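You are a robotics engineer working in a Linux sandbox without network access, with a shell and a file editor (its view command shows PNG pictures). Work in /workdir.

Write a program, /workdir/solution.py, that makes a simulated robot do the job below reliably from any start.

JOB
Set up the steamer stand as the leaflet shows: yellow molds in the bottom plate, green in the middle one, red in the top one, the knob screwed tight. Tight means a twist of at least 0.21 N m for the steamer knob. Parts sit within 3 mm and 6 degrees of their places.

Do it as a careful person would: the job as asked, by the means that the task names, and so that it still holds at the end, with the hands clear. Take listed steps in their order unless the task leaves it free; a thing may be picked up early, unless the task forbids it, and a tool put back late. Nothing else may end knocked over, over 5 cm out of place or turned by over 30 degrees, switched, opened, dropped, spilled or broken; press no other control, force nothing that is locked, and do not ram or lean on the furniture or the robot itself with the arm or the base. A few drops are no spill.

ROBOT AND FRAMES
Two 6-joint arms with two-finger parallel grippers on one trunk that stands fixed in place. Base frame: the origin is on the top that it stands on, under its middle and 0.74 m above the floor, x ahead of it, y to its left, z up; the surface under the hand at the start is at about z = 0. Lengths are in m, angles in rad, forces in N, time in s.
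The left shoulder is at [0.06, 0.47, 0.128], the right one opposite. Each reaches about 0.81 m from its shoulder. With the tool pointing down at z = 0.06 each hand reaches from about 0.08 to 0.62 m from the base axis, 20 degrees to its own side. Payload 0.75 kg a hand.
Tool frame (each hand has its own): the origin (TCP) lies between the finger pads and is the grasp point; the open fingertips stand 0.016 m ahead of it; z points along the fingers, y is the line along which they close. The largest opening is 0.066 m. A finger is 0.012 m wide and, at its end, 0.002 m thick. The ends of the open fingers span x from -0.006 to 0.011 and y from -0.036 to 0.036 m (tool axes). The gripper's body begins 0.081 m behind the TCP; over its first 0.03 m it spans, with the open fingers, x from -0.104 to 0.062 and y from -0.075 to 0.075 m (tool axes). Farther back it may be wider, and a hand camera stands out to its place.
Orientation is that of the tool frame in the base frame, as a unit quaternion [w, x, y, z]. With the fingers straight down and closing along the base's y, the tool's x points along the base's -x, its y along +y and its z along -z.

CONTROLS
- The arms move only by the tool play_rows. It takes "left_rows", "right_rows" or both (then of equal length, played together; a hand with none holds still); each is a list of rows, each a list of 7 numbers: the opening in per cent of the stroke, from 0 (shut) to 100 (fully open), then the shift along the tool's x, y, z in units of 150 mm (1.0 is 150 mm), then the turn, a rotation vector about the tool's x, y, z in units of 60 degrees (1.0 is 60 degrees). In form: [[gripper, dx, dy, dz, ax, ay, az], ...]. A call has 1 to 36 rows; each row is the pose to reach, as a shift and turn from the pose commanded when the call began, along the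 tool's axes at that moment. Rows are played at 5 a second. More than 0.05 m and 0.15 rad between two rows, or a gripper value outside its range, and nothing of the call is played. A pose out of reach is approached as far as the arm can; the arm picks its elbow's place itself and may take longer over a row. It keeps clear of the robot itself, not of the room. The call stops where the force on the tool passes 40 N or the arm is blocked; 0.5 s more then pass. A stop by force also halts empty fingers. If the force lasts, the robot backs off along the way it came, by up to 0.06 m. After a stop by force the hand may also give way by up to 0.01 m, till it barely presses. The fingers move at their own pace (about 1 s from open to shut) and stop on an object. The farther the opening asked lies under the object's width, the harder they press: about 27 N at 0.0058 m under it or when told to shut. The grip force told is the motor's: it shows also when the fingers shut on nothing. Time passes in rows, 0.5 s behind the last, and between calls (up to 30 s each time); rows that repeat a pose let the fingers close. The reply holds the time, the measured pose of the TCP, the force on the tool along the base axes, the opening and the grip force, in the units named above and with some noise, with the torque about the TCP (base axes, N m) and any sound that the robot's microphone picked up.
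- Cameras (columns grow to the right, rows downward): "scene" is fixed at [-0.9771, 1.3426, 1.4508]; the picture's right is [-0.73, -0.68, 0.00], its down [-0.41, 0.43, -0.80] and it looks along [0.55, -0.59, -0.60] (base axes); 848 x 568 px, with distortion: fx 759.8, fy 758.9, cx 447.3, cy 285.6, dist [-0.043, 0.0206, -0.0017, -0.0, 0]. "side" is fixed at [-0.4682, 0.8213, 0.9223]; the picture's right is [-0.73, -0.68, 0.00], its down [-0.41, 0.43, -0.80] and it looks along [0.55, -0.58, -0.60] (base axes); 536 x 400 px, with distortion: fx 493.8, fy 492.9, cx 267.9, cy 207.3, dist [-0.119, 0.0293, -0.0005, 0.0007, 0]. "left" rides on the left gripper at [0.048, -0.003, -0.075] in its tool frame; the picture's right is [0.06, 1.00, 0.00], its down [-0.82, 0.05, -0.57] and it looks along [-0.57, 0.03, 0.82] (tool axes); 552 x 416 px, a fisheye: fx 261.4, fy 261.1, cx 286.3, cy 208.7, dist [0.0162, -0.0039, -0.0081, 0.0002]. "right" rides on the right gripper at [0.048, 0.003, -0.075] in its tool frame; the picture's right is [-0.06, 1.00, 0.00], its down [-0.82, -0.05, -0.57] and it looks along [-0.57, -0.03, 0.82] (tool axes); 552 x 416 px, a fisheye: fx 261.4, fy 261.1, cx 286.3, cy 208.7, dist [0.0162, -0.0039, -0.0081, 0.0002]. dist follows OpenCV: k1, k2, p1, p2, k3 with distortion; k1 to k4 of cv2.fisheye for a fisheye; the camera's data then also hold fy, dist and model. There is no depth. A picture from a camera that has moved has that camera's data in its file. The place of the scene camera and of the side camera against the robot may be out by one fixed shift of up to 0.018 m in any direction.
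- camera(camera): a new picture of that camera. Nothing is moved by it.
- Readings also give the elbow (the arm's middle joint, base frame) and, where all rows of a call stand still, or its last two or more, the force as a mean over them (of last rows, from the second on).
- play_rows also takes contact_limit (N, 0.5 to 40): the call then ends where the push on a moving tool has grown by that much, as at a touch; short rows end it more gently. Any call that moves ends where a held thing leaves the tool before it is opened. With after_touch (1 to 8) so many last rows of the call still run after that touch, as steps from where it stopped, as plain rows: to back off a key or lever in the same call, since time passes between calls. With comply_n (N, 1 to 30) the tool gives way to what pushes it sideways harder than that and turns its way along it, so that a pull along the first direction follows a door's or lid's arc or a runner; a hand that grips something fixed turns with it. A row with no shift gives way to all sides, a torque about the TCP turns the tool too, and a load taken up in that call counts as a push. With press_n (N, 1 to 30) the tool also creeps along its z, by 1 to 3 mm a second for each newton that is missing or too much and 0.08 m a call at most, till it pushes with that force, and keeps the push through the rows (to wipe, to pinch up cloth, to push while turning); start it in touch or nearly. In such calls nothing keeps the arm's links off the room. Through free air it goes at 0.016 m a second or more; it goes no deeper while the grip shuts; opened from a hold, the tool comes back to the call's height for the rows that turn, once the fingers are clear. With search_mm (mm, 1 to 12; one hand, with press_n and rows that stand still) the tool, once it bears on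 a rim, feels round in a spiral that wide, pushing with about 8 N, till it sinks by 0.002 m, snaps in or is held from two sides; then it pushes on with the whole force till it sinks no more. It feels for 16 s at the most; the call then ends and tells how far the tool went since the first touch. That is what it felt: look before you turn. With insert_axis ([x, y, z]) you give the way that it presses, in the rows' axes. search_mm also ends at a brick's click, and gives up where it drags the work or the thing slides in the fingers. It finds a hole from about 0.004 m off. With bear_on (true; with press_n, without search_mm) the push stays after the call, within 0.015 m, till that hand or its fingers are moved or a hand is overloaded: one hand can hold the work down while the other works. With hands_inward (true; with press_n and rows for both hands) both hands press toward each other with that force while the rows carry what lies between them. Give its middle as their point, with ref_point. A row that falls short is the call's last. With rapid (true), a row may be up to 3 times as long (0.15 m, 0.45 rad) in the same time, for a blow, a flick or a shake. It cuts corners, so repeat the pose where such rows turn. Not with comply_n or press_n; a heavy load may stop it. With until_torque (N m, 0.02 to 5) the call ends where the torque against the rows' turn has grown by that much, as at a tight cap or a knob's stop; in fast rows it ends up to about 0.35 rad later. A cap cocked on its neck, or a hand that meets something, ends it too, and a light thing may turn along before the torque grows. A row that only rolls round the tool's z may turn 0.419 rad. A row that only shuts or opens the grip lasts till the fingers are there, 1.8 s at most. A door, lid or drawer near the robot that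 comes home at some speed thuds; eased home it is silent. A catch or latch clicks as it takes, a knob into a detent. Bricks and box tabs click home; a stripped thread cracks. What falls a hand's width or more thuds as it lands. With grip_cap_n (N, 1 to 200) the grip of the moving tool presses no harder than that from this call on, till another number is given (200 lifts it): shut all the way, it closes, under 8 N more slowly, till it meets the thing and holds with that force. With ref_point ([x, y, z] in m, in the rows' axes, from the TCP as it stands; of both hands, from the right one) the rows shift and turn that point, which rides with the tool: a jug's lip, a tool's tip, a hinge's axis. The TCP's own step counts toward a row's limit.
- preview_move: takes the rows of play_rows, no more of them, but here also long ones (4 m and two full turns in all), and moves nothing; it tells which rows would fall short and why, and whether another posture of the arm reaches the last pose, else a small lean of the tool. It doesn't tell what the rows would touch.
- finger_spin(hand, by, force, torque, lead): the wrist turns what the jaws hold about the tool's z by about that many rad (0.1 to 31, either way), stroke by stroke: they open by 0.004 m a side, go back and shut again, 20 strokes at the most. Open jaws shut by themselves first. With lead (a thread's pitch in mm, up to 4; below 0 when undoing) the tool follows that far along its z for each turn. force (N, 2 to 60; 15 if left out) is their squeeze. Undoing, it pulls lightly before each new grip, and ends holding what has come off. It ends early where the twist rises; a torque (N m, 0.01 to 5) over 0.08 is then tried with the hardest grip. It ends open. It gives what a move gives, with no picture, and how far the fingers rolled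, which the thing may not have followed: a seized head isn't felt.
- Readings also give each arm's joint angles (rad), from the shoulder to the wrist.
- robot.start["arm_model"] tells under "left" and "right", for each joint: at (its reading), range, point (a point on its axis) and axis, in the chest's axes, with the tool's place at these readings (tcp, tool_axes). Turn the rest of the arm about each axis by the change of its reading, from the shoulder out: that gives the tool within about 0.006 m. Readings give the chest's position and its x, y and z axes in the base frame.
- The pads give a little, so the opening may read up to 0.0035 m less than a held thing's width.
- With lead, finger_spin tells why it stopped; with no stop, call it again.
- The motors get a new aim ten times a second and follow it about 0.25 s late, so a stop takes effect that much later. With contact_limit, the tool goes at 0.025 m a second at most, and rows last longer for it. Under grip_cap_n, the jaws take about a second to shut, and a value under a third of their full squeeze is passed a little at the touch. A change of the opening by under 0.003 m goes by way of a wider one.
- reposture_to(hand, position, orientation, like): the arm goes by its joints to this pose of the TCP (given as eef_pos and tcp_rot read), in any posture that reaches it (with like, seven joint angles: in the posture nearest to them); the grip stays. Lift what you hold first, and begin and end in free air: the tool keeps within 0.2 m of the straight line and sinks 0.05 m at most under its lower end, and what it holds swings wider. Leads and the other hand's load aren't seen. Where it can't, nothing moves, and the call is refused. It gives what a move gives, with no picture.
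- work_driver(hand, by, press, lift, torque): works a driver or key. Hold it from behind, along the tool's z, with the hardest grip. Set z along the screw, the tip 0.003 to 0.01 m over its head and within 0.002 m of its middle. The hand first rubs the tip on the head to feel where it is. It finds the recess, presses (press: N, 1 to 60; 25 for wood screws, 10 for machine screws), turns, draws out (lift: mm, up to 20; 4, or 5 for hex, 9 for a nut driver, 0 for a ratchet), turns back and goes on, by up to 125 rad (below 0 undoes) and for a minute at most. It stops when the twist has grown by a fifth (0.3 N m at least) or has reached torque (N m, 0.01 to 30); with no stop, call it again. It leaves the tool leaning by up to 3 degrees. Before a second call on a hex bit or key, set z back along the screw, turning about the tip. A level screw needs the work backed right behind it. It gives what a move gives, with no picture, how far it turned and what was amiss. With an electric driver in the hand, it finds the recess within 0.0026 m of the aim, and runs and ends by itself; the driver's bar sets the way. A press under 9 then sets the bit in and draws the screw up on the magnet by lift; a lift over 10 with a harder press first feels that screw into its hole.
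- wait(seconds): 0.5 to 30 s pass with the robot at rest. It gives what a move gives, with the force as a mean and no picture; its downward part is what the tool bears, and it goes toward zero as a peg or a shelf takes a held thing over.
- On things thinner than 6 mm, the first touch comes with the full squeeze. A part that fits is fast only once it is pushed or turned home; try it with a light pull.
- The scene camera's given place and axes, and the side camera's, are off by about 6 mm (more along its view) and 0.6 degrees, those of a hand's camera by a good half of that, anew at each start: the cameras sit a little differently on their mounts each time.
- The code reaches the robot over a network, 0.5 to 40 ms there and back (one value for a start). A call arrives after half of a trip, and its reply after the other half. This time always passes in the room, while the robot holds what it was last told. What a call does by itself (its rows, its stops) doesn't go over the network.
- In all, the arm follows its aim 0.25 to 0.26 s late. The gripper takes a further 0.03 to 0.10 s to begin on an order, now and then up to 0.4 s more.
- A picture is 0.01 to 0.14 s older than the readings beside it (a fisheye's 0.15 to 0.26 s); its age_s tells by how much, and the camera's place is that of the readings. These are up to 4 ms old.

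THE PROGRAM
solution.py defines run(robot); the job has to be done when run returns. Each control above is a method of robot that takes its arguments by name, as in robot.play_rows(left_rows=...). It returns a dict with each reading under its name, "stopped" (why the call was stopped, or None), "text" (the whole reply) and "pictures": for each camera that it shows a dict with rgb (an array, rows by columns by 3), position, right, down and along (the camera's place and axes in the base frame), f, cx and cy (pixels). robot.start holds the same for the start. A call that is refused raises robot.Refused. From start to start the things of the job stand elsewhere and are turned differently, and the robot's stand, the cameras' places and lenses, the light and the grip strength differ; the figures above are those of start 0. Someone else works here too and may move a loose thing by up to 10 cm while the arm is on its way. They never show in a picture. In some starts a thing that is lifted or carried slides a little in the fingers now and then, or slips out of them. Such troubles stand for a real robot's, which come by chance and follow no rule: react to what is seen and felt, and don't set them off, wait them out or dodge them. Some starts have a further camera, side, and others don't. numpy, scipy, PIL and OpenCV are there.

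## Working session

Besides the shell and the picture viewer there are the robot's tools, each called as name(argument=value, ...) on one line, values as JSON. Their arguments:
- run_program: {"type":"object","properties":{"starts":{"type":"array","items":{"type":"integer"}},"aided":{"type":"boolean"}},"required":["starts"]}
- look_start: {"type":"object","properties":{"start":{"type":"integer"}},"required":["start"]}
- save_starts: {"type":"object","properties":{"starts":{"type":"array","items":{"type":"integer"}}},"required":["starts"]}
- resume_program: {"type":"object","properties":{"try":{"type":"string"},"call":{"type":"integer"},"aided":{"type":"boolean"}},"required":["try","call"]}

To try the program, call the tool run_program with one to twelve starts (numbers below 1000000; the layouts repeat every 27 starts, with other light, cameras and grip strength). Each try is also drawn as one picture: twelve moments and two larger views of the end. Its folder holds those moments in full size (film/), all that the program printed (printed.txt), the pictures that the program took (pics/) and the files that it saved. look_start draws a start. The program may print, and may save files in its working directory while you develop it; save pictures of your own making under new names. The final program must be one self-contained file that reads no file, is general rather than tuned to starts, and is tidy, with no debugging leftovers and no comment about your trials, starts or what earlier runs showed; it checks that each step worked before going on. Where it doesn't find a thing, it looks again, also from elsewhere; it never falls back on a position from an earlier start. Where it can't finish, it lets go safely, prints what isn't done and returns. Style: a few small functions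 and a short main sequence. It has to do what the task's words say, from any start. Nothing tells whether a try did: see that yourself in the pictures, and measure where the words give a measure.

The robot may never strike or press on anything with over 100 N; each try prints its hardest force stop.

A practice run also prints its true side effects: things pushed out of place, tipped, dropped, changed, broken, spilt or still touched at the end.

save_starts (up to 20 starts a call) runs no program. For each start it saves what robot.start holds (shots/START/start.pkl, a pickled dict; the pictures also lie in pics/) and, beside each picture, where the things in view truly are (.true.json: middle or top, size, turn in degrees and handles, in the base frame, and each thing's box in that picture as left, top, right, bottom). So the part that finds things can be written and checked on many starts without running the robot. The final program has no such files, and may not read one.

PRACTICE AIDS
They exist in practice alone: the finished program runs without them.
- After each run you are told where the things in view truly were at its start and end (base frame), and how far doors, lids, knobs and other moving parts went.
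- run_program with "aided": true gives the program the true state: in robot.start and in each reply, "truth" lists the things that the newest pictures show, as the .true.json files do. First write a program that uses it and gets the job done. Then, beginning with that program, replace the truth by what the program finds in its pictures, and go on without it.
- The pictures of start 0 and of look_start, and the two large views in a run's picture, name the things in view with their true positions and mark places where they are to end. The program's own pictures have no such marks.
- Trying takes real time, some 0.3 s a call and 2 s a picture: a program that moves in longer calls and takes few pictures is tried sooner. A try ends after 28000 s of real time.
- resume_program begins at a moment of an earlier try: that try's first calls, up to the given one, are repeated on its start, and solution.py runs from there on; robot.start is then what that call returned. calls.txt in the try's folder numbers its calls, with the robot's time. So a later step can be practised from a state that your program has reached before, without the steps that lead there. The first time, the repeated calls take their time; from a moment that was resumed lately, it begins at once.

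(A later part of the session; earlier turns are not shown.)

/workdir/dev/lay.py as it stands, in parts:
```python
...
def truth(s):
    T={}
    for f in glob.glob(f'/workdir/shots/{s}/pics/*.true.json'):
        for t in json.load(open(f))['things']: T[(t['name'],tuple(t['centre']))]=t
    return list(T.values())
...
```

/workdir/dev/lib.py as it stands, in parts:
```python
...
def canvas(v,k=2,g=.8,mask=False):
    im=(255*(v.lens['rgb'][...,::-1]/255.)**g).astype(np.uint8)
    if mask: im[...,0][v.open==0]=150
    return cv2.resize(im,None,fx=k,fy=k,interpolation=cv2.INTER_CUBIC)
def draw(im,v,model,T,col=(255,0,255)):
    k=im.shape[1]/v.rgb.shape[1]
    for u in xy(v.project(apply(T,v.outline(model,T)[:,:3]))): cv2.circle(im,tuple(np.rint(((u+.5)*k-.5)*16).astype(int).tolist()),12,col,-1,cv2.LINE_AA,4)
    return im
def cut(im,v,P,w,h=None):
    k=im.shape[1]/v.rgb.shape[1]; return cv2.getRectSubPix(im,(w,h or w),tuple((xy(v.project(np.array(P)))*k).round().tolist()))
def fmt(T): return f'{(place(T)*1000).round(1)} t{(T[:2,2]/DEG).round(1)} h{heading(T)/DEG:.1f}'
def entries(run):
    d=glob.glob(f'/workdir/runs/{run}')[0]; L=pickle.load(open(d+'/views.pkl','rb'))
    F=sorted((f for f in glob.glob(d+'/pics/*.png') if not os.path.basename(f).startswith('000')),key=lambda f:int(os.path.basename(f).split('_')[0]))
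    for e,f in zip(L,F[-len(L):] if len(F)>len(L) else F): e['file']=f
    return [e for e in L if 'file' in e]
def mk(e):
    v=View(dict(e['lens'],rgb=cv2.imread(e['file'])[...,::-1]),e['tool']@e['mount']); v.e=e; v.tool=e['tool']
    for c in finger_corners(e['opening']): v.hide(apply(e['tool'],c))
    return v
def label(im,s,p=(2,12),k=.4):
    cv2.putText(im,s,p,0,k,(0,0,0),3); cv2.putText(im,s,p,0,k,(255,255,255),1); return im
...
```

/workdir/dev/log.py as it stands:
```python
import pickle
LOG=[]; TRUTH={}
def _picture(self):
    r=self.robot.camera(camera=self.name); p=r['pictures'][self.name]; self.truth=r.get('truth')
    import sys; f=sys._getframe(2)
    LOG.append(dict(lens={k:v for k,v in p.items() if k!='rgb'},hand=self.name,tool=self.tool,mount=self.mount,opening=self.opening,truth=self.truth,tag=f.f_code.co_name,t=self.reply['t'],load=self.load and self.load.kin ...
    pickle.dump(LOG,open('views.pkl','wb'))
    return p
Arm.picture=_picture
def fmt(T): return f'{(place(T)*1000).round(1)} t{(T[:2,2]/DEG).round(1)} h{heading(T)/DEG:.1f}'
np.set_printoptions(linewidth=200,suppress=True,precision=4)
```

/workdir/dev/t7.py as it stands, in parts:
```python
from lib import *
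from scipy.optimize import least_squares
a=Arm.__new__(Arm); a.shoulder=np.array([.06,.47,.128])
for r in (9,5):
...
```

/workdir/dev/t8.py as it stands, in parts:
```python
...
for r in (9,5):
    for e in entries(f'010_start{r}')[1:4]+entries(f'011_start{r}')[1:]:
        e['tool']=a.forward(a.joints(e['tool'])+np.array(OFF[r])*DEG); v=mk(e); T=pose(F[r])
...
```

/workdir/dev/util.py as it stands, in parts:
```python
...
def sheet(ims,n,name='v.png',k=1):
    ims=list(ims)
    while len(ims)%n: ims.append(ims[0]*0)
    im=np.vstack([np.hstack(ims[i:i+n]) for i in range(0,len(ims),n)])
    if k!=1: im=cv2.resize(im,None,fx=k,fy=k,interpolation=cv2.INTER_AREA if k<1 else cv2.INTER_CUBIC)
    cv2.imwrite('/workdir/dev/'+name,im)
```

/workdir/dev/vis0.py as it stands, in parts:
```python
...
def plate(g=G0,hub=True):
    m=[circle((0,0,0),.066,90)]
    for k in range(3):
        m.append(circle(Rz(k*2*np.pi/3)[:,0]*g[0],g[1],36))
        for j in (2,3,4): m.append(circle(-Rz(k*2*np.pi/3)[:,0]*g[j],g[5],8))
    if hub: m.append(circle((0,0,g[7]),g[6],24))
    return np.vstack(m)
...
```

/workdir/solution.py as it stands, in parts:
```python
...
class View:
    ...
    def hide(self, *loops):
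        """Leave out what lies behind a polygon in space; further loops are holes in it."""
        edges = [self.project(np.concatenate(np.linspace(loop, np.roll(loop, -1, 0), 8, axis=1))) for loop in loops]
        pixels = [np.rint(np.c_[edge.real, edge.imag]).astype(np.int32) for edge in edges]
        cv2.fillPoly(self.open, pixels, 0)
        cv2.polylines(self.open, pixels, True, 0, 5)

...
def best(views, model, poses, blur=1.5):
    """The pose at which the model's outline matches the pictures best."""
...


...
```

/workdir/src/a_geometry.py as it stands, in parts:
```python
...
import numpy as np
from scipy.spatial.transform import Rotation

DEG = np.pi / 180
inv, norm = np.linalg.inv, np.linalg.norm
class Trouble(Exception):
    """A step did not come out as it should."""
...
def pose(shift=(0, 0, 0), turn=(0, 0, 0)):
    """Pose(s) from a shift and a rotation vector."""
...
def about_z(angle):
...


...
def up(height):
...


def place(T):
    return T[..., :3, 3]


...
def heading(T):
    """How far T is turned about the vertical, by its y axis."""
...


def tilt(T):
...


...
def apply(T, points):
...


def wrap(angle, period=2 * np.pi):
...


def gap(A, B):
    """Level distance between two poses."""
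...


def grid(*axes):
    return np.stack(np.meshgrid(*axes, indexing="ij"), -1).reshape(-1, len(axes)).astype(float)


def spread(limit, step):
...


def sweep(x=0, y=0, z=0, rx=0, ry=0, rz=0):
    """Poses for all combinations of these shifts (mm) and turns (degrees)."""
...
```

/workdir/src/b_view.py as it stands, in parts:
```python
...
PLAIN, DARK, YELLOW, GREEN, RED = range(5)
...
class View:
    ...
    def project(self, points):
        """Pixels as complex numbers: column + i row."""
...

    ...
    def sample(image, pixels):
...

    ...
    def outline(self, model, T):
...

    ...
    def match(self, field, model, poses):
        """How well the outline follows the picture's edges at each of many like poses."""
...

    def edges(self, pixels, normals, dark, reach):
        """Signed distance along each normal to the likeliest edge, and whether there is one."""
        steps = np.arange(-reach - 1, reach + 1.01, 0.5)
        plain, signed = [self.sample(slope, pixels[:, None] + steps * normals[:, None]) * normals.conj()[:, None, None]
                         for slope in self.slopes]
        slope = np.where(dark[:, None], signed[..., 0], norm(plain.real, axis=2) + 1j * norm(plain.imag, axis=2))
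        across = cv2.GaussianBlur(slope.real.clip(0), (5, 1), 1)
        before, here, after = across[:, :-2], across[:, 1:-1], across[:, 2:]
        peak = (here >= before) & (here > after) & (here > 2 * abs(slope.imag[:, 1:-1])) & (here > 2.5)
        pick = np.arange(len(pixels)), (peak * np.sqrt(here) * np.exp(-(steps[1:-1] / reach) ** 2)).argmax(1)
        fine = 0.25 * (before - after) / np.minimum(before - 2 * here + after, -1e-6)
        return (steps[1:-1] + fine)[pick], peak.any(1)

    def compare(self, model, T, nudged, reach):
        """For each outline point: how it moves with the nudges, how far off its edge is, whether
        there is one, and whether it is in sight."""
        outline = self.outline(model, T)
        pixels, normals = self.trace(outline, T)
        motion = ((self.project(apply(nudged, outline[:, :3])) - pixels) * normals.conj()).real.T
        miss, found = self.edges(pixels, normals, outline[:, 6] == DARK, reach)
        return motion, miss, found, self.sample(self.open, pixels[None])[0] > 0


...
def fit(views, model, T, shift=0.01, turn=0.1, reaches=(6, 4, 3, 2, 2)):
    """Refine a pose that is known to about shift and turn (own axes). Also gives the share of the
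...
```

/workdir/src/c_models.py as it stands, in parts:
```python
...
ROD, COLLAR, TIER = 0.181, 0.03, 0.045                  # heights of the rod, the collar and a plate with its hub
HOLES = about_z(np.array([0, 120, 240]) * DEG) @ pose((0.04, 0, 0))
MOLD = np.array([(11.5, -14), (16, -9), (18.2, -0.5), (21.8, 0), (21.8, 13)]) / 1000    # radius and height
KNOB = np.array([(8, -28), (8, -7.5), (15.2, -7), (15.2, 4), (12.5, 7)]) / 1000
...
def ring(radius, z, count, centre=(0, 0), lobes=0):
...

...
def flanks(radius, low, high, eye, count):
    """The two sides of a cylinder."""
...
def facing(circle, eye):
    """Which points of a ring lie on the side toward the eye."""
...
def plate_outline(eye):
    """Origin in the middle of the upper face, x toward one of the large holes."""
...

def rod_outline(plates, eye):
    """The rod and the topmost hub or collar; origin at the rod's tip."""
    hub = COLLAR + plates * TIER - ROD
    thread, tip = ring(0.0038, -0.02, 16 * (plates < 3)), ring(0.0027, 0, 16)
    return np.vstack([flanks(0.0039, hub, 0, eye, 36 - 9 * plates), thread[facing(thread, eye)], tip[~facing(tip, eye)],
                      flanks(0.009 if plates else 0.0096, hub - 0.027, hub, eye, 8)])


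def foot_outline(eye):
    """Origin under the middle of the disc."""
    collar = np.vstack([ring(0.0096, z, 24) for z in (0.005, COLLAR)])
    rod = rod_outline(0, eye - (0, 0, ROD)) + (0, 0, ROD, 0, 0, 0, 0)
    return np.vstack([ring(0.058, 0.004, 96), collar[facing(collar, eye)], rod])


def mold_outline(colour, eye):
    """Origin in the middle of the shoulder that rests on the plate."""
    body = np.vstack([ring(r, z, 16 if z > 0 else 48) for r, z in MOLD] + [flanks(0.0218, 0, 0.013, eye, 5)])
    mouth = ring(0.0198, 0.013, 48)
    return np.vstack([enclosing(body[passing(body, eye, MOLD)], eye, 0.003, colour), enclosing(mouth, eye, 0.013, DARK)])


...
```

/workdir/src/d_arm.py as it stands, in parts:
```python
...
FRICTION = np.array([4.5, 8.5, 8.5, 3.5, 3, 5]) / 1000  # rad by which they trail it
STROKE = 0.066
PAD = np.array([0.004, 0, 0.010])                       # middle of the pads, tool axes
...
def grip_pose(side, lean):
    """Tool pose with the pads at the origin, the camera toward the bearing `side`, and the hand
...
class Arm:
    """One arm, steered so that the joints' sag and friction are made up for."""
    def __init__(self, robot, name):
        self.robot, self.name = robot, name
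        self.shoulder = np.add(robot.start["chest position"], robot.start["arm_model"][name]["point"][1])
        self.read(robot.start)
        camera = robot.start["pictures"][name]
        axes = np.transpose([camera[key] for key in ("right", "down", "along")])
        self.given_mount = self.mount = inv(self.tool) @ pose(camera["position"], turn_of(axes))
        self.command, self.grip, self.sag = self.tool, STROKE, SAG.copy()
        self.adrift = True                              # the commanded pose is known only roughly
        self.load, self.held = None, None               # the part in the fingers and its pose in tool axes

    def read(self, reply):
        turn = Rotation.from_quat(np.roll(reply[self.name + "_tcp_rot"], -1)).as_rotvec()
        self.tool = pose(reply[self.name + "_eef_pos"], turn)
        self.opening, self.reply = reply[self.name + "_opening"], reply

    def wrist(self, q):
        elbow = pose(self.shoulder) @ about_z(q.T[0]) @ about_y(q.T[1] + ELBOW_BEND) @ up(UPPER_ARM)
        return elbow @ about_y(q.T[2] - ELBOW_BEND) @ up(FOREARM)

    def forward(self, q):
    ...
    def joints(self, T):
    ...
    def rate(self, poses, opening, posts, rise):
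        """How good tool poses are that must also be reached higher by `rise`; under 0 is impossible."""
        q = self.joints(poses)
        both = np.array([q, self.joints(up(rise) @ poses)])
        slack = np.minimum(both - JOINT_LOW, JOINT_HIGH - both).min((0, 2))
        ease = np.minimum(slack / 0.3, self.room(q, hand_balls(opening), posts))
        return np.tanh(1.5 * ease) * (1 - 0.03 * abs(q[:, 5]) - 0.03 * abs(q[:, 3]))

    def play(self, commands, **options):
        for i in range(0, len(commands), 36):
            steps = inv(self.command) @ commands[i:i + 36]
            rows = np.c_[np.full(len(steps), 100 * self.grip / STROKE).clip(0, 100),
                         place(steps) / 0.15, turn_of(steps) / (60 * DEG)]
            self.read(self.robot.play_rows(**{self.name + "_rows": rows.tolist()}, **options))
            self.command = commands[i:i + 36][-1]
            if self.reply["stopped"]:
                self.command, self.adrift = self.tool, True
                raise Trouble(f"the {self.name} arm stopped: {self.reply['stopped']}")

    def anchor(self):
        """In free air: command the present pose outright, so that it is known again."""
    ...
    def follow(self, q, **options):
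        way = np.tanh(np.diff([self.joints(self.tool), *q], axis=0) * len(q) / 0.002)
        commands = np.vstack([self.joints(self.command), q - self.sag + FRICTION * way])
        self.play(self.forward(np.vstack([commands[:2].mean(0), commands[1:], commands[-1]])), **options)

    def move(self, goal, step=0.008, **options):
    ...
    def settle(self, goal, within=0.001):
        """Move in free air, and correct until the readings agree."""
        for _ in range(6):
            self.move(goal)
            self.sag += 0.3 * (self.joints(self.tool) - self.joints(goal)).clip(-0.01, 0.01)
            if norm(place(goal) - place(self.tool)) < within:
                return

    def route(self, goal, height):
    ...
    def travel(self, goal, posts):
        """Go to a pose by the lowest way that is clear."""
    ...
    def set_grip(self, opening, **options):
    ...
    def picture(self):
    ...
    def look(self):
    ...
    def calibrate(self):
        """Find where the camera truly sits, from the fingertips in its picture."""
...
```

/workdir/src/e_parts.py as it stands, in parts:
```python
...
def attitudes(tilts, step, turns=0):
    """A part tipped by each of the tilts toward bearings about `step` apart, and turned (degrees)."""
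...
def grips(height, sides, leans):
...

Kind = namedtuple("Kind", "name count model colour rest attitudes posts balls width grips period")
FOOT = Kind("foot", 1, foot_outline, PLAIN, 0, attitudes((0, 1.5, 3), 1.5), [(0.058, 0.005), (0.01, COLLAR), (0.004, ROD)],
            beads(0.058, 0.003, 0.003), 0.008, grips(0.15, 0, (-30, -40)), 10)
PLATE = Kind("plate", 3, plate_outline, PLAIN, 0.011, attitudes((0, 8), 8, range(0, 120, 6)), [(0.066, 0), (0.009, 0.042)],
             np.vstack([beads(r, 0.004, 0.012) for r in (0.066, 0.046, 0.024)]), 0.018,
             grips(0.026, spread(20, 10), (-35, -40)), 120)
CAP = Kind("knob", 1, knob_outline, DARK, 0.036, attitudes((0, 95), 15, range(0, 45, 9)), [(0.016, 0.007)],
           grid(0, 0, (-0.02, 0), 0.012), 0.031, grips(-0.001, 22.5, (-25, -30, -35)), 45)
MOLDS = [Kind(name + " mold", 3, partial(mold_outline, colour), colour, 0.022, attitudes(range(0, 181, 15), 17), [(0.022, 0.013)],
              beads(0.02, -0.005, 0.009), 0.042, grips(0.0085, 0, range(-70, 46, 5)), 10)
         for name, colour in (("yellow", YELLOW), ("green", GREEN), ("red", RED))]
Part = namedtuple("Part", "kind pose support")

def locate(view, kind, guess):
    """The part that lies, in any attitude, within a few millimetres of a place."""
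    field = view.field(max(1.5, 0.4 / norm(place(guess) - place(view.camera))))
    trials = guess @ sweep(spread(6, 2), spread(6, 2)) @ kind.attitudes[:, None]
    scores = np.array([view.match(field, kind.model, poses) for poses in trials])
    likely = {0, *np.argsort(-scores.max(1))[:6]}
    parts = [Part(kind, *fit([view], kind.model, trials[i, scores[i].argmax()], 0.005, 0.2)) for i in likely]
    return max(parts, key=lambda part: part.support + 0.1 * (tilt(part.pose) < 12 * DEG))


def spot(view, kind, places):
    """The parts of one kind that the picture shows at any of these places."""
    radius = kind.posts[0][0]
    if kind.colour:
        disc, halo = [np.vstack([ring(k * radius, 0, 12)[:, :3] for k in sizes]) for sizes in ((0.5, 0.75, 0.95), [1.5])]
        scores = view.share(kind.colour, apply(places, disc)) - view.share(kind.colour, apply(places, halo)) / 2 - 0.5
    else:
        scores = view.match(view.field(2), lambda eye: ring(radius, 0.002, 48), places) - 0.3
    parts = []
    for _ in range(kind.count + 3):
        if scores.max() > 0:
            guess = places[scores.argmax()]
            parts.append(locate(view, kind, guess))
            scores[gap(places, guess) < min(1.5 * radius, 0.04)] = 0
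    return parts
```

View /workdir/dev/v.png

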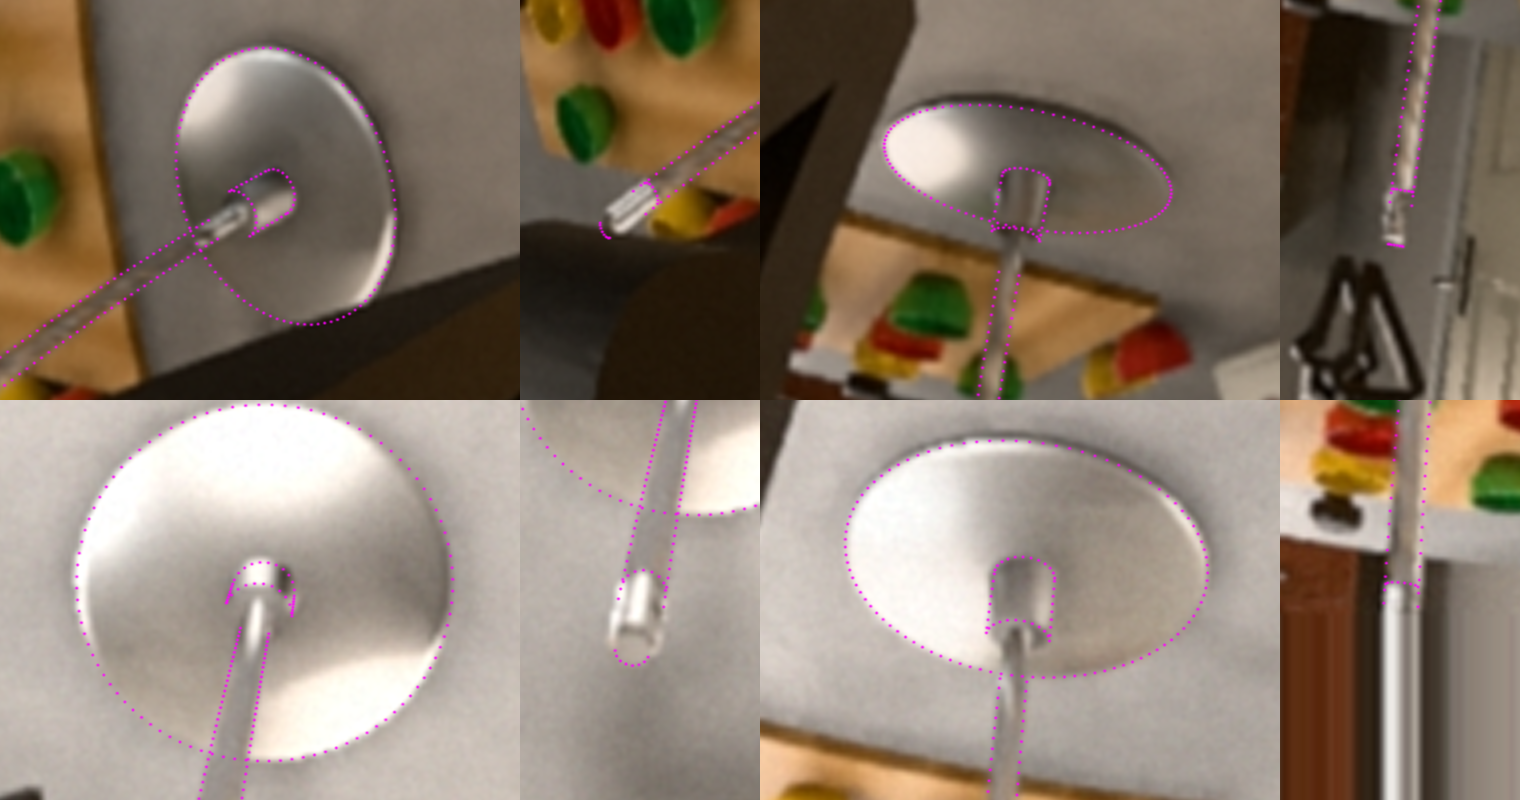

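```bash
cd /workdir/dev; python3 - <<'EOF'
from lay import *
print({t['name']:(t['size'],t.get('foot_top_z')) for t in truth(0)})
p='../src/b_view.py'; s=open(p).read()
s=s.replace("        steps = np.arange(-reach - 1, reach + 1.01, 0.5)\n","        steps, each = np.arange(-reach - 1, reach + 1.01, 0.5), np.arange(len(pixels))\n        sorts = np.where((sorts == DARK) | (reach > 3), sorts, PLAIN)\n")
s=s.replace("np.where(dark[:, None], signed[..., 0],","np.where(sorts[:, None], signed[each, :, sorts - 1],")
s=s.replace("pick = np.arange(len(pixels)), (","pick = each, (").replace("normals, dark, reach)","normals, sorts, reach)").replace("normals, outline[:, 6] == DARK, reach)","normals, outline[:, 6].astype(int), reach)")
open(p,'w').write(s)
p='../src/c_models.py'; s=open(p).read()
s=s.replace("16 if z > 0 else 48","24 if z > 0 else 48"); open(p,'w').write(s)
p='../src/e_parts.py'; s=open(p).read()
a=s.index('def locate'); b=s.index('def spot')
s=s[:a]+'''def locate(view, kind, guess):
    """The part that lies, in any attitude, within a few millimetres of a place."""
    scale = max(1, 0.25 / norm(place(guess) - place(view.camera)))
    field = view.field(1.5 * scale)
    trials = guess @ sweep(spread(8, 2), spread(8, 2), spread(6, 6)) @ kind.attitudes[:, None]
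    scores = np.array([view.match(field, kind.model, poses) for poses in trials]) + 0.05 * kind.attitudes[:, 2:3, 2]
    reaches = np.rint([4 * scale, 3 * scale, 2 * scale, 3, 2, 2])
    parts = [Part(kind, *fit([view], kind.model, trials[i, scores[i].argmax()], 0.005, 0.2, reaches))
             for i in {0, *np.argsort(-scores.max(1))[:8]}]
    return max(parts, key=lambda part: part.support + 0.1 * part.pose[2, 2] + 0.08 * (tilt(part.pose) < 12 * DEG))


'''+s[b:]
open(p,'w').write(s)
EOF
cat > t9.py <<'EOF'
from lib import *
from multiprocessing import Pool
cv2.setNumThreads(0)
def one(a):
    r,i,e=a; v=mk(e); out=[]
    for t in e['truth']:
        if 'batter' not in t['name']: continue
        T=pose(t['centre']); d=norm(t['centre']-place(v.camera))
        if d>.42 or v.sample(v.open,v.project(apply(T,ring(.03,0,12)[:,:3]))[None]).mean()<1: continue
        if not t['tilt'] and (hash((i,t['centre'][0]))%4): continue
        T[2,3]=.022
        P=sum([spot(v,k,T@sweep(spread(27,3),spread(27,3))) for k in MOLDS],[]); P=[p for p in P if gap(p.pose,T)<.032]
        if not P: out.append((d,t['tilt'],999,0,cut(canvas(v,1.5,1),v,t['centre'],150))); continue
        p=min(P,key=lambda p:gap(p.pose,T)); er=abs(tilt(p.pose)/DEG-t['tilt']); k=min(3,d*12)
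        out.append((d,t['tilt'],er,p.support,label(cut(draw(canvas(v,k,1),v,p.kind.model,p.pose),v,place(p.pose),150),f"{r} {t['tilt']} {tilt(p.pose)/DEG:.0f} s{p.support:.2f} d{d:.2f}")))
    return out
O=sum(Pool(2).map(one,[(r,i,e) for r in (5,9,10,14,35,51) for i,e in enumerate(entries(f'010_start{r}')) if i>4]),[])
A=np.array([o[:4] for o in O])
for lo,hi in((0,.16),(.16,.25),(.25,.5)):
    for tl in(0,1):
        B=A[(A[:,0]>lo)&(A[:,0]<hi)&((A[:,1]>0)==tl)]; print(lo,tl,len(B),'bad',(B[:,2]>15).sum(),'missed',(B[:,2]>900).sum(),'sup',np.percentile(B[B[:,2]<15,3],[0,10,50]).round(2))
sheet([o[4] for o in sorted(O,key=lambda o:o[0]) if o[2]>15][:40],10)
EOF
time python3 t9.py
```

```text
{'steamer foot': ([0.116, 0.116, 0.181], [0.0, 0.181]), 'steamer plate': ([0.132, 0.132, 0.045], [0.01, 0.055]), 'batter mold': ([0.044, 0.042, 0.027], [0.01, 0.037]), 'steamer knob': ([0.033, 0.032, 0.035], [0.01, 0.045]), 'steamer mold board': ([0.28, 0.22, 0.01], [0.0, 0.01]), 'steamer stand leaflet': ([0.42, 0.193, 0.265], [0.0, 0.265])}
0 0 10 bad 0 missed 0 sup [0.4  0.73 0.8 ]
0 1 19 bad 1 missed 0 sup [0.6  0.64 0.74]
0.16 0 27 bad 0 missed 0 sup [0.55 0.63 0.76]
0.16 1 19 bad 6 missed 2 sup [0.68 0.73 0.82]
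0.25 0 23 bad 3 missed 0 sup [0.57 0.59 0.73]
0.25 1 24 bad 8 missed 3 sup [0.33 0.41 0.65]
real	0m43.199s
user	1m17.698s
sys	0m1.094s
```

View /workdir/dev/v.png

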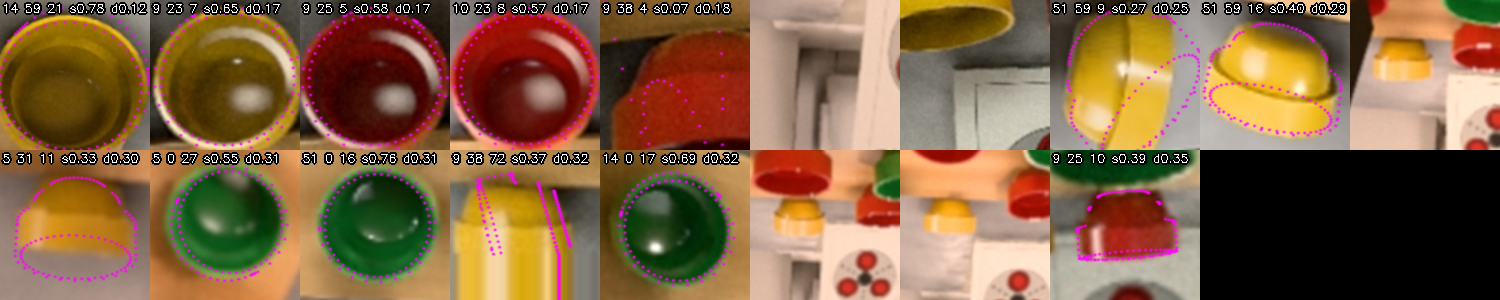

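```bash
cd /workdir; python3 - <<'EOF'
p='src/a_geometry.py'; s=open(p).read()
s=s.replace("from scipy.spatial","from scipy.optimize import least_squares\nfrom scipy.spatial")
s=s.replace('''def grid(''','''def agree(A, B, shift, lean):
    """Whether two poses lie within a distance, and their z axes within so many degrees."""
    return norm(place(A) - place(B)) < shift and tilt(inv(A) @ B) < lean * DEG


def grid(''')
open(p,'w').write(s)

p='src/c_models.py'; s=open(p).read()
a=s.index('def rod_outline'); b=s.index('def mold_outline')
s=s[:a]+'''def deck(plates):
    """Height of the upper face of the topmost of so many plates."""
    return COLLAR + plates * TIER - 0.042


def stand_outline(plates, eye):
    """The rod, with the foot or the topmost plate. Origin under the middle of the foot."""
    hub = COLLAR + plates * TIER
    marks, tip = ring(0.0038, ROD - 0.02, 16 * (plates < 3)), ring(0.0027, ROD, 16)
    if plates:
        base = plate_outline(eye - (0, 0, deck(plates))) + (0, 0, deck(plates), 0, 0, 0, 0)
    else:
        base, marks = ring(0.058, 0.004, 96), np.vstack([marks, ring(0.0096, 0.005, 24), ring(0.0096, hub, 24)])
    return np.vstack([base, marks[facing(marks, eye)], tip[~facing(tip, eye)], flanks(0.0039, hub, ROD, eye, 36 - 9 * plates),
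                      flanks(0.009 if plates else 0.0096, hub - 0.027, hub, eye, 8)])


'''+s[b:]
open(p,'w').write(s)

p='src/d_arm.py'; s=open(p).read()
s=s.replace("        self.read(robot.start)\n","        self.offsets = np.zeros(6)                      # true joint angles less their readings\n        self.read(robot.start)\n")
s=s.replace('''        self.tool = pose(reply[self.name + "_eef_pos"], turn)
''','''        self.angles = self.joints(pose(reply[self.name + "_eef_pos"], turn))
''')
s=s.replace('''    def wrist(self''','''    @property
    def tool(self):
        return self.forward(self.angles + self.offsets)

    def wrist(self''')
s=s.replace("self.command, self.adrift = self.tool, True","self.command, self.adrift = self.forward(self.angles), True")
s=s.replace("q - self.sag + FRICTION * way","q - self.offsets - self.sag + FRICTION * way")
s=s.replace('''            self.sag += 0.3 * (self.joints(self.tool) - self.joints(goal)).clip(-0.01, 0.01)
            if norm(place(goal) - place(self.tool)) < within:
                return
''','''            miss = norm(place(goal) - place(self.tool))
            if miss > 0.007:
                raise Trouble(f"the {self.name} hand met something")
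            self.sag += 0.3 * (self.joints(self.tool) - self.joints(goal)).clip(-0.01, 0.01)
            if miss < within:
                return

    def sink(self, start, depths):
        """Go down under a pose step by step; tells whether nothing held the hand up."""
        for goal in up(-np.array(depths)) @ start:
            self.move(goal, 0.004)
            if self.tool[2, 3] - goal[2, 3] > 0.003:
                return False
        return True
''')
s=s.replace("(1 - 0.03 * abs(q[:, 5]) - 0.03 * abs(q[:, 3]))","(1 - 0.03 * abs(q[:, 5]) - 0.03 * abs(q[:, 3]) - 0.5 * abs(poses[:, 2, 1]))")
open(p,'w').write(s)

p='src/e_parts.py'; s=open(p).read()
s=s.replace("foot_outline","partial(stand_outline, 0)").replace("range(0, 120, 6)","wrap(np.arange(0, 120, 6), 120)").replace("range(0, 45, 9)","wrap(np.arange(0, 45, 9), 45)")
s=s.replace("attitudes((0, 1.5, 3), 1.5)","attitudes(np.arange(0, 8, 1.5), 1.5)").replace("spread(20, 10)","spread(15, 7.5)")
s=s.replace("part.support + 0.1 * part.pose[2, 2] + 0.08 * (tilt(part.pose) < 12 * DEG))","part.support - 0.12 * np.sqrt(tilt(inv(guess) @ part.pose)))")
s=s.replace("    return parts\n","    return [part for part in parts if part.support > kind.enough]\n")
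s=s.replace("grips period\")","grips period enough\")").replace("(-30, -40)), 10)","(-30, -40)), 10, 0.5)").replace("(-35, -40)), 120)","(-35, -40)), 120, 0.55)").replace("-35)), 45)","-35)), 45, 0.6)").replace("46, 5)), 10)","46, 5)), 10, 0.35)")
s+='''def cover(view, kind, T):
    """Leave out of a picture what a part hides."""
    if kind is PLATE:
        view.hide(*[apply(T, ring(r, 0, 24, centre)[:, :3]) for r, centre in [(0.066, (0, 0)), *product([0.018], HOLES[:, :2, 3])]])
    profile = grid(0.009, (0, 0.042)) if kind is PLATE else KNOB if kind is CAP else MOLD
    for z in np.linspace(*profile[[0, -1], 1], 15):
        view.hide(apply(T, ring(np.interp(z, profile[:, 1], profile[:, 0]), z, 16)[:, :3]))


def look_in_hand(arm):
    """Find how the load sits in the fingers now. Gives the picture, less what the load hides."""
    view, kind = arm.look(), arm.load.kind
    slides = arm.tool @ pose(PAD) @ sweep(spread(8, 1), spread(2, 1), spread(8, 2), 0, spread(18, 3)) @ pose(-PAD) @ arm.held
    fits = [fit([view], kind.model, T, 0.004, 0.1, (10, 8, 6, 4, 3, 2, 2))
            for T in (arm.tool @ arm.held, best([view], kind.model, slides, 3))]
    T, support = fits[int(fits[1][1] > fits[0][1] + 0.05)]
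    trace('in hand', kind.name, fmt(inv(arm.tool @ arm.held) @ T), [round(f[1], 2) for f in fits], arm.opening)
    if support < 0.3 or abs(arm.opening - kind.width) > 0.006:
        raise Trouble(f"the {kind.name} does not sit well in the fingers")
    arm.held = inv(arm.tool) @ T
    cover(view, kind, T)
    return view


'''
open(p,'w').write(s)
EOF
cat > src/f_bench.py <<'EOF'
# ---------------------------------------------------------------- the bench and what lies on it

FIXTURES = [(0, 0, 9, 0.01), (0, 0, 0.057, 0.12), (0, 0, 0.035, 2)]     # the table with its boards, the trunk
LOOKOUTS = [(0.21, 0.32, 180), (0.36, 0.3, 180), (0.3, 0.12, 160), (0.19, 0.14, 150), (0.32, 0.46, 200)]
HOVER = 0.035


class Bench:
    """Both arms, and what is known of the parts."""

    def __init__(self, robot):
        self.arms = self.left, self.right = Arm(robot, "left"), Arm(robot, "right")
        self.loose, self.fitted = [], []                # fitted parts have their poses in the stand's axes
        self.stand = None

    def count(self, kind):
        return sum(part.kind is kind for part in self.fitted)

    def posts(self, arm, ahead):
        """Obstacles as upright cylinders. Past `ahead` room is left for the leaflet, which leans back."""
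        things = [(part.kind, part.pose) for part in self.loose]
        things += [(part.kind, self.stand @ part.pose) for part in self.fitted]
        posts = [(*T[:2, 3], radius, T[2, 3] + top * abs(T[2, 2]) + radius * np.sin(tilt(T)))
                 for kind, T in things for radius, top in kind.posts]
        posts += [(*other.shoulder[:2], 0.1, 0.15) for other in self.arms]
        posts += [(*other.tool[:2, 3], 0.1, 2) for other in self.arms if other is not arm]
        posts += [(9 + max(0.43, ahead) + z / 2, 0, 9, z + 0.02) for z in np.arange(0, 0.25, 0.03)]
        return np.array(FIXTURES + posts)

    def go(self, arm, goal):
        margin = 0.09 if arm.load and arm.load.kind is PLATE else 0.04
        arm.travel(goal, self.posts(arm, max(arm.tool[0, 3], goal[0, 3]) + margin))

    def lookout(self, arm, number=0):
        """Go high over the arm's own side of the bench. At the first place it is out of the other's way."""
        x, y, side = np.multiply(LOOKOUTS[number], (1, *[np.sign(arm.shoulder[1])] * 2))
        goal = pose((x, y, 0.235)) @ grip_pose(side, 0)
        if not agree(arm.tool, goal, 0.01, 5):
            self.go(arm, goal)

    def use(self, arm):
        self.lookout(self.right if arm is self.left else self.left)
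        return arm

    def forget(self, part):
        self.loose = [old for old in self.loose if old.kind is not part.kind or gap(old.pose, part.pose) > 0.03]

    def note(self, view, kind, places=None):
        """Enter the loose parts of a kind that a picture shows."""
        if places is None:
            places = up(kind.rest) @ sweep(range(40, 540, 4), spread(320, 4) + 1000 * view.camera[1, 3])
        parts = [part for part in spot(view, kind, places)
                 if not any(old.kind is kind and gap(self.stand @ old.pose, part.pose) < 0.03 for old in self.fitted)]
        for part in parts:
            self.forget(part)
            self.loose.append(part)
            trace('seen', kind.name, fmt(part.pose), round(part.support, 2))
        return parts

    def survey(self, arm, kinds):
        views = []
        for number in (1, 0):
            self.lookout(arm, number)
            views.append(arm.look())
            for kind in kinds:
                self.note(views[-1], kind)
        return views

    def find(self, kind):
        """A loose part of this kind, looked for from more places if none is known."""
        arms = self.arms[::-1] if kind.colour else self.arms
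        for arm, number in product(arms, range(len(LOOKOUTS))):
            if not any(part.kind is kind for part in self.loose):
                self.lookout(self.use(arm), number)
                self.note(arm.look(), kind)
        parts = [part for part in self.loose if part.kind is kind]
        if not parts:
            raise Trouble(f"no {kind.name} is to be seen")
        return min(parts, key=lambda part: abs(part.pose[1, 3]) + tilt(part.pose) / 2)

    def look_again(self, arm, part):
        """The part where it lies now, seen from close by."""
        view = arm.look()
        self.forget(part)
        now = locate(view, part.kind, part.pose)
        trace('again', part.kind.name, fmt(now.pose), round(now.support, 2))
        if now.support > max(0.5, part.kind.enough):
            self.loose.append(now)
            return now
        near = self.note(view, part.kind, pose((*part.pose[:2, 3], part.kind.rest)) @ sweep(spread(120, 3), spread(120, 3)))
        if not near:
            raise Trouble(f"the {part.kind.name} is no longer there")
        return min(near, key=lambda other: gap(other.pose, part.pose))

    def sight_stand(self, views, reach=12):
        """Bring the stand's pose up to date."""
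        model = partial(stand_outline, self.count(PLATE))
        for view, part in product(views, self.fitted):
            if part.kind.colour and part.pose[2, 3] > deck(self.count(PLATE)) - 0.01:
                cover(view, part.kind, self.stand @ part.pose)
        level = pose((*self.stand[:2, 3], 0), (0, 0, heading(self.stand)))
        turns = spread(6, 1.5) if self.count(PLATE) else 0
        rough = best(views, model, level @ sweep(spread(reach, 1), spread(reach, 1), spread(2, 2), rz=turns), 2.5)
        T, support = fit(views, model, rough, 0.003, (0.005, 0.005, 0.05))
        trace('stand', fmt(T), round(support, 2), 'tip', (place(T @ up(ROD)) * 1000).round(1))
        if support < 0.4:
            raise Trouble("the stand is not where it was")
        self.stand = T


def sightings(bench, arm, foot):
    """Joint readings, and the foot's pose in tool axes, from unlike postures."""
    sides, leans = grid(range(0, 360, 15), (-30, -10, 10)).T
    poses = pose((*foot[:2, 3], 0.225)) @ about_z(sides * DEG) @ pose((0.07, 0, 0)) @ grip_pose(0, leans)
    poses = poses[arm.rate(poses, STROKE, bench.posts(arm, foot[0, 3] + 0.07), 0.01) > 0.8]
    q, found = arm.joints(poses) * (1, 1, 1, 2, 1, 0.3), []
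    unlike = 9 - abs(q[:, 5])
    for _ in range(min(7, len(poses))):
        choice = unlike.argmax()
        unlike = np.minimum(unlike, norm(q - q[choice], axis=1))
        bench.go(arm, poses[choice])
        seen = spot(arm.look(), FOOT, pose((*foot[:2, 3], 0)) @ sweep(spread(80, 4), spread(80, 4)))
        found += [(arm.angles, inv(arm.tool) @ part.pose) for part in sorted(seen, key=lambda part: part.support)[-1:]]
    if len(found) < 3:
        raise Trouble(f"the {arm.name} camera does not see the foot well")
    return found


def true_up(bench):
    """Find the joints' zero errors: with them the foot stands level and at one place in every picture."""
    foot = bench.find(FOOT)
    seen = [sightings(bench, bench.use(arm), foot.pose) for arm in bench.arms]

    def misfit(x):
        terms = []
        for arm, offsets, pairs in zip(bench.arms, (x[:6], x[6:12]), seen):
            q, feet = map(np.array, zip(*pairs))
            feet = arm.forward(q + offsets) @ feet
            drift = place(arm.forward(q + offsets) - arm.forward(q)).mean(0)
            terms += [(place(feet) - (*x[12:], 0)) / (0.001, 0.001, 0.002), feet[:, :2, 2] / 0.006,
                      drift / 0.006, offsets / (0.04, 0.03, 0.03, 0.1, 0.06, 0.04)]
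        return np.concatenate([term.ravel() for term in terms])

    result = least_squares(misfit, np.r_[np.zeros(12), foot.pose[:2, 3]], loss="soft_l1")
    bench.left.offsets, bench.right.offsets, middle = np.split(result.x, (6, 12))
    trace('offsets', (result.x[:12] / DEG).round(1), middle, [len(s) for s in seen], np.sqrt((result.fun ** 2).mean()).round(2))
    bench.loose = [foot._replace(pose=pose((*middle, 0)))]


EOF
cat > src/g_steps.py <<'EOF'
# ---------------------------------------------------------------- steps

def plan(bench, arm, part, goal):
    """The grip (tool pose in the part's axes) that serves best both where the part lies and at the
    goal, and the goal turned to suit it."""
    kind, turns = part.kind, sweep(rz=np.arange(0, 360, part.kind.period))
    ends = (part.pose, min(STROKE, kind.width + 0.024)), (goal, kind.width + 0.01)
    take, put = [np.array([arm.rate(T @ turns @ grip, opening, bench.posts(arm, T[0, 3] + kind.posts[0][0] + 0.02), HOVER)
                           for grip in kind.grips]) for T, opening in ends]
    worst = np.minimum(take.max(1), put.max(1))
    choice = np.argmax(2 * worst + take.max(1) + put.max(1) - 0.5 * kind.grips[:, 2, 2])
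    trace('plan', kind.name, choice, take[choice].max().round(2), put[choice].max().round(2))
    if worst[choice] < 0.1:
        raise Trouble(f"the {arm.name} hand has no room to bring the {kind.name}")
    turn = turns[take[choice].argmax()]
    return turn @ kind.grips[choice], goal @ turns[put[choice].argmax()] @ inv(turn)


def pick(bench, arm, part, goal):
    """Take a part up. Gives the goal, turned as it suits the grip."""
    bench.use(arm).grip = STROKE
    for _ in range(6):
        grip, turned_goal = plan(bench, arm, part, goal)
        bench.go(arm, up(HOVER) @ part.pose @ grip)
        before, part = part, bench.look_again(arm, part)
        if agree(before.pose @ grip, part.pose @ grip, 0.006, 10):
            break
    else:
        raise Trouble(f"it is not clear how the {part.kind.name} lies")
    arm.move(up(HOVER - 0.01) @ part.pose @ grip)
    arm.settle(part.pose @ grip)
    arm.set_grip(0)
    if abs(arm.opening - part.kind.width) > 0.004:
        raise Trouble(f"the fingers missed the {part.kind.name}")
    bench.forget(part)
    arm.load, arm.held = part, inv(arm.tool) @ part.pose
    arm.move(up(0.02) @ arm.tool)
    if part.kind is not FOOT:
        look_in_hand(arm)
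    return turned_goal


def let_go(arm):
    """Open, and rise clear of the part."""
    arm.load = None
    arm.set_grip(min(STROKE, arm.opening + 0.012))
    arm.move(up(HOVER) @ arm.tool)


def set_down(bench, arm, goal):
    part = arm.load._replace(pose=goal)
    bench.go(arm, up(0.02) @ goal @ inv(arm.held))
    arm.sink(goal @ inv(arm.held), np.arange(-0.012, 0.005, 0.004))
    let_go(arm)
    bench.loose.append(part)


def place_foot(bench, views):
    """Have the foot stand on bare table where both arms work well; it is moved only if need be."""
    foot = bench.find(FOOT)
    spots = pose((*foot.pose[:2, 3], 0)) @ sweep(spread(300, 5), spread(200, 5))
    rim = apply(spots, np.vstack([ring(r, 0.005, 24)[:, :3] for r in (0.03, 0.055, 0.068)]))
    taken = np.max([view.sample(np.float32(view.like[..., PLAIN] < 0.5) * view.open, view.project(rim)) for view in views], 0)
    faults = [gap(spots, pose(bench.left.shoulder)) - 0.475, gap(spots, pose(bench.right.shoulder)) - 0.55,
              0.19 - spots[:, 0, 3], taken.mean(1)]
    faults += [0.08 + part.kind.posts[0][0] - gap(spots, part.pose) for part in bench.loose if part.kind is not FOOT]
    goal = spots[(np.clip(faults, 0, None).sum(0) + 0.1 * gap(spots, foot.pose)).argmin()]
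    trace('foot to', fmt(goal))
    if gap(goal, foot.pose) > 0.015:
        set_down(bench, bench.left, pick(bench, bench.left, foot, goal))
        foot = bench.find(FOOT)
    bench.forget(foot)
    x, y = bench.right.shoulder[:2] - foot.pose[:2, 3]
    bench.stand = pose(place(foot.pose), (0, 0, np.arctan2(y, x)))      # one hole of each plate faces the right arm
    bench.fitted.append(foot._replace(pose=np.eye(4)))


def thread(bench, arm, kind, underside):
    """Fetch a part and get the rod's tip into its bore. Gives the tool's pose at the entry."""
    over = up(ROD + underside)
    entry = inv(bench.stand) @ pick(bench, arm, bench.find(kind), bench.stand @ over)
    middle = up(0.02) @ bench.stand @ entry @ inv(arm.held)
    beside = middle @ sweep(y=(-100, 100) if kind is PLATE else (-50, 50))
    views = []
    for T in (beside[arm.rate(beside, kind.width, bench.posts(arm, 0), 0).argmax()], middle):
        bench.go(arm, T)
        views.append(look_in_hand(arm))
    bench.sight_stand(views)
    for nudge in np.vstack([ring(r, 0, count) for r, count in ((1e-9, 1), (0.0018, 6), (0.0036, 12))])[:, :3]:
        goal = pose(nudge) @ bench.stand @ entry @ inv(arm.held)
        arm.settle(up(0.005) @ goal, 0.0005)
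        inside = arm.sink(goal, (0.001, 0.004, 0.007))
        trace('peck', (nudge * 1000).round(1), inside, ((place(arm.tool) - place(goal)) * 1000).round(1), arm.reply[arm.name + '_force'])
        if inside:
            return goal
    raise Trouble(f"the {kind.name} does not go onto the rod")


def add_plate(bench):
    arm, seat = bench.left, up(deck(bench.count(PLATE) + 1))
    entry = thread(bench, arm, PLATE, 0.003)
    depth = ROD + 0.003 - seat[2, 3]
    down = arm.sink(entry, [*np.arange(0.012, depth - 0.004, 0.008), depth])
    trace('down', down, ((place(arm.tool) - place(up(-depth) @ entry)) * 1000).round(1), arm.reply[arm.name + '_force'])
    bench.fitted.append(arm.load._replace(pose=seat))
    let_go(arm)
    bench.sight_stand([arm.look()])


def add_mold(bench, kind):
    arm, seat = bench.right, up(deck(bench.count(PLATE))) @ HOLES[2 - bench.count(kind)]
    seat = inv(bench.stand) @ pick(bench, arm, bench.find(kind), bench.stand @ seat)
    bench.go(arm, up(HOVER) @ bench.stand @ seat @ inv(arm.held))
    bench.sight_stand([look_in_hand(arm)])
    goal = bench.stand @ seat @ inv(arm.held)
    arm.settle(up(0.018) @ goal)
    down = arm.sink(goal, (-0.009, -0.003))
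    trace('down', down, ((place(arm.tool) - place(goal)) * 1000).round(1))
    bench.fitted.append(arm.load._replace(pose=seat))
    let_go(arm)
    view = arm.look()
    mold = locate(view, kind, bench.stand @ seat)
    bench.sight_stand([view])
    trace('seated', fmt(inv(bench.stand @ seat) @ mold.pose), round(mold.support, 2))


EOF
cat > src/z_main.py <<'EOF'
def run(robot):
    bench = Bench(robot)
    for arm in bench.arms:
        arm.move(up(0.03) @ arm.tool)
        arm.anchor()
        bench.lookout(arm, 1)
        trace('camera', arm.calibrate())
    true_up(bench)
    views = bench.survey(bench.right, [CAP, *MOLDS]) + bench.survey(bench.left, [PLATE])
    place_foot(bench, views)
    for kind in MOLDS:
        add_plate(bench)
        for _ in range(3):
            add_mold(bench, kind)
    entry = thread(bench, bench.right, CAP, 0.028)
    bench.right.sink(entry, (0.009, 0.011))
    let_go(bench.right)
    bench.use(bench.left)
EOF
cat >> dev/log.py <<'EOF'
TR=open('trace.txt','w')
def trace(*a): print(len(LOG)-1,*a,file=TR,flush=True)
EOF
echo "def trace(*a): pass" >> dev/lib.py
cat > build.sh <<'EOF'
#!/bin/sh
cd /workdir; cat src/*.py dev/log.py $1 > solution.py; python3 -m py_compile solution.py; rm -rf __pycache__
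EOF
chmod +x build.sh; ./build.sh
cd dev; cat > t10.py <<'EOF'
from lib import *
import lib
from lay import truth
class Rb: pass
def bench_for(s):
    r=Rb(); r.start=pickle.load(open(f'../shots/{s}/start.pkl','rb')); b=Bench(r); T=truth(s)
    for a in b.arms: a.angles=a.joints(pose((.21,.32*np.sign(a.shoulder[1]),.235))@grip_pose(180,0))
    M=np.mean([t['centre'] for t in T if 'batter' in t['name']],0)
    for t in T:
        c=np.array(t['centre'])
        if 'batter' in t['name']: b.loose.append(Part(MOLDS[0],pose(c,(0,np.sign(c[0]-M[0])*t['tilt']*DEG,0)),1))
        if t['name']=='steamer plate': b.loose.append(Part(PLATE,pose((*c[:2],.013),(0,0,t['yaw']*DEG)),1))
        if t['name']=='steamer knob': b.loose.append(Part(CAP,pose((*c[:2],.038),(0,0,t['yaw']*DEG)),1))
    return b
if __name__=='__main__':
  lib.trace=lambda *a:print(a[2:],end=' ') if 0 else O.append(a[2:])
  for s,S in ((5,(.24,.05)),(9,(.21,.03)),(10,(.25,.04)),(14,(.237,.032)),(11,(.19,.06)),(7,(.19,.015))):
    b=bench_for(s); b.stand=pose((*S,0),(0,0,np.arctan2(-.47-S[1],.06-S[0]))); b.fitted=[Part(FOOT,np.eye(4),1),Part(PLATE,up(deck(1)),1)]
    t0=time.time(); n=0
    for p in b.loose:
        O=[]
        if p.kind is MOLDS[0]:
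            n+=1
            if tilt(p.pose)<.1 and n not in(2,5): continue
        for g in ([b.stand@up(deck(1))@h for h in HOLES] if p.kind is MOLDS[0] else [b.stand@up(.19)]):
            try: plan(b,b.left if p.kind is PLATE else b.right,p,g)
            except Trouble: pass
        print(s,p.kind.name[-5:],place(p.pose)[:2],round(tilt(p.pose)/DEG),[(int(-70+5*o[0] if p.kind is MOLDS[0] else o[0]),float(o[1]),float(o[2])) for o in O])
EOF
time python3 t10.py
```

```text
5 plate [0.276 0.444] 0 [(2, 0.9, 0.98)]
5  mold [ 0.319 -0.232] 0 [(10, 1.0, 0.74), (10, 1.0, 0.75), (10, 1.0, 0.75)]
5  mold [ 0.441 -0.16 ] 31 [(20, 0.8, 0.66), (20, 0.8, 0.67), (20, 0.8, 0.67)]
5 plate [0.276 0.296] 0 [(8, 0.91, 0.96)]
5  mold [ 0.194 -0.158] 59 [(10, 0.89, 0.74), (10, 0.89, 0.75), (10, 0.89, 0.75)]
5  mold [ 0.318 -0.098] 0 [(10, 0.99, 0.74), (10, 0.99, 0.75), (10, 0.99, 0.75)]
5 plate [0.406 0.37 ] 0 [(0, 0.91, 0.99)]
5 knob [ 0.319 -0.303] 0 [(0, 0.92, 0.98)]
9 plate [0.222 0.427] 0 [(9, 0.76, 0.95)]
9  mold [ 0.196 -0.145] 38 [(10, 0.92, 0.74), (10, 0.92, 0.75), (10, 0.92, 0.75)]
9  mold [ 0.316 -0.289] 0 [(10, 1.0, 0.74), (10, 1.0, 0.75), (10, 1.0, 0.75)]
9  mold [ 0.443 -0.217] 23 [(20, 0.47, 0.66), (20, 0.47, 0.68), (20, 0.47, 0.68)]
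9 plate [0.282 0.252] 0 [(4, 0.91, 0.97)]
9  mold [ 0.317 -0.155] 0 [(10, 1.0, 0.74), (10, 1.0, 0.75), (10, 1.0, 0.75)]
9 plate [0.406 0.335] 0 [(0, 0.92, 0.98)]
9  mold [ 0.442 -0.161] 25 [(25, 0.59, 0.63), (25, 0.59, 0.64), (25, 0.59, 0.64)]
9 knob [ 0.315 -0.36 ] 0 [(0, 0.92, 0.98)]
10 plate [0.211 0.444] 0 [(0, 0.36, 0.99)]
10  mold [ 0.326 -0.282] 0 [(10, 1.0, 0.74), (10, 1.0, 0.75), (10, 1.0, 0.75)]
10 plate [0.301 0.216] 0 [(0, 0.91, 0.99)]
10  mold [ 0.34  -0.149] 0 [(10, 1.0, 0.74), (10, 1.0, 0.75), (10, 1.0, 0.75)]
10 plate [0.475 0.397] 0 [(0, 0.91, 0.99)]
10  mold [ 0.467 -0.151] 23 [(15, 0.89, 0.7), (15, 0.89, 0.71), (15, 0.89, 0.71)]
10 knob [ 0.337 -0.346] 0 [(0, 0.92, 0.98)]
14 plate [0.226 0.444] 0 [(6, 0.87, 0.96)]
14  mold [ 0.18  -0.087] 59 [(15, 0.78, 0.7), (15, 0.78, 0.71), (15, 0.78, 0.71)]
14  mold [ 0.274 -0.255] 0 [(10, 1.0, 0.74), (10, 1.0, 0.75), (10, 1.0, 0.75)]
14 plate [0.159 0.286] 0 [(6, 0.9, 0.96)]
14  mold [ 0.3   -0.123] 0 [(10, 1.0, 0.74), (10, 1.0, 0.75), (10, 1.0, 0.75)]
14 plate [0.356 0.37 ] 0 [(0, 0.91, 0.99)]
14 knob [ 0.26  -0.324] 0 [(0, 0.91, 0.98)]
11 plate [0.277 0.419] 0 [(0, 0.9, 0.98)]
11  mold [ 0.333 -0.31 ] 0 [(10, 0.99, 0.74), (10, 0.99, 0.75), (10, 0.99, 0.75)]
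11  mold [ 0.441 -0.217] 32 [(20, 0.78, 0.66), (20, 0.78, 0.67), (20, 0.78, 0.67)]
11 plate [0.282 0.271] 0 [(8, 0.91, 0.95)]
11  mold [ 0.31  -0.178] 0 [(10, 1.0, 0.74), (10, 1.0, 0.75), (10, 1.0, 0.75)]
11 plate [0.409 0.349] 0 [(0, 0.92, 0.98)]
11 knob [ 0.345 -0.38 ] 0 [(0, 0.92, 0.98)]
7 plate [0.276 0.344] 0 [(0, 0.9, 0.98)]
7  mold [ 0.34  -0.344] 0 [(10, 0.99, 0.74), (10, 0.99, 0.79), (10, 0.99, 0.79)]
7 plate [0.276 0.196] 0 [(2, 0.91, 0.97)]
7  mold [ 0.206 -0.273] 59 [(10, 0.79, 0.74), (10, 0.79, 0.79), (10, 0.79, 0.79)]
7  mold [ 0.34 -0.21] 0 [(10, 1.0, 0.74), (10, 1.0, 0.79), (10, 1.0, 0.79)]
7 plate [0.406 0.27 ] 0 [(0, 0.92, 0.98)]
7 knob [ 0.34  -0.415] 0 [(0, 0.92, 0.98)]
real	0m10.023s
user	0m9.680s
sys	0m0.501s
```

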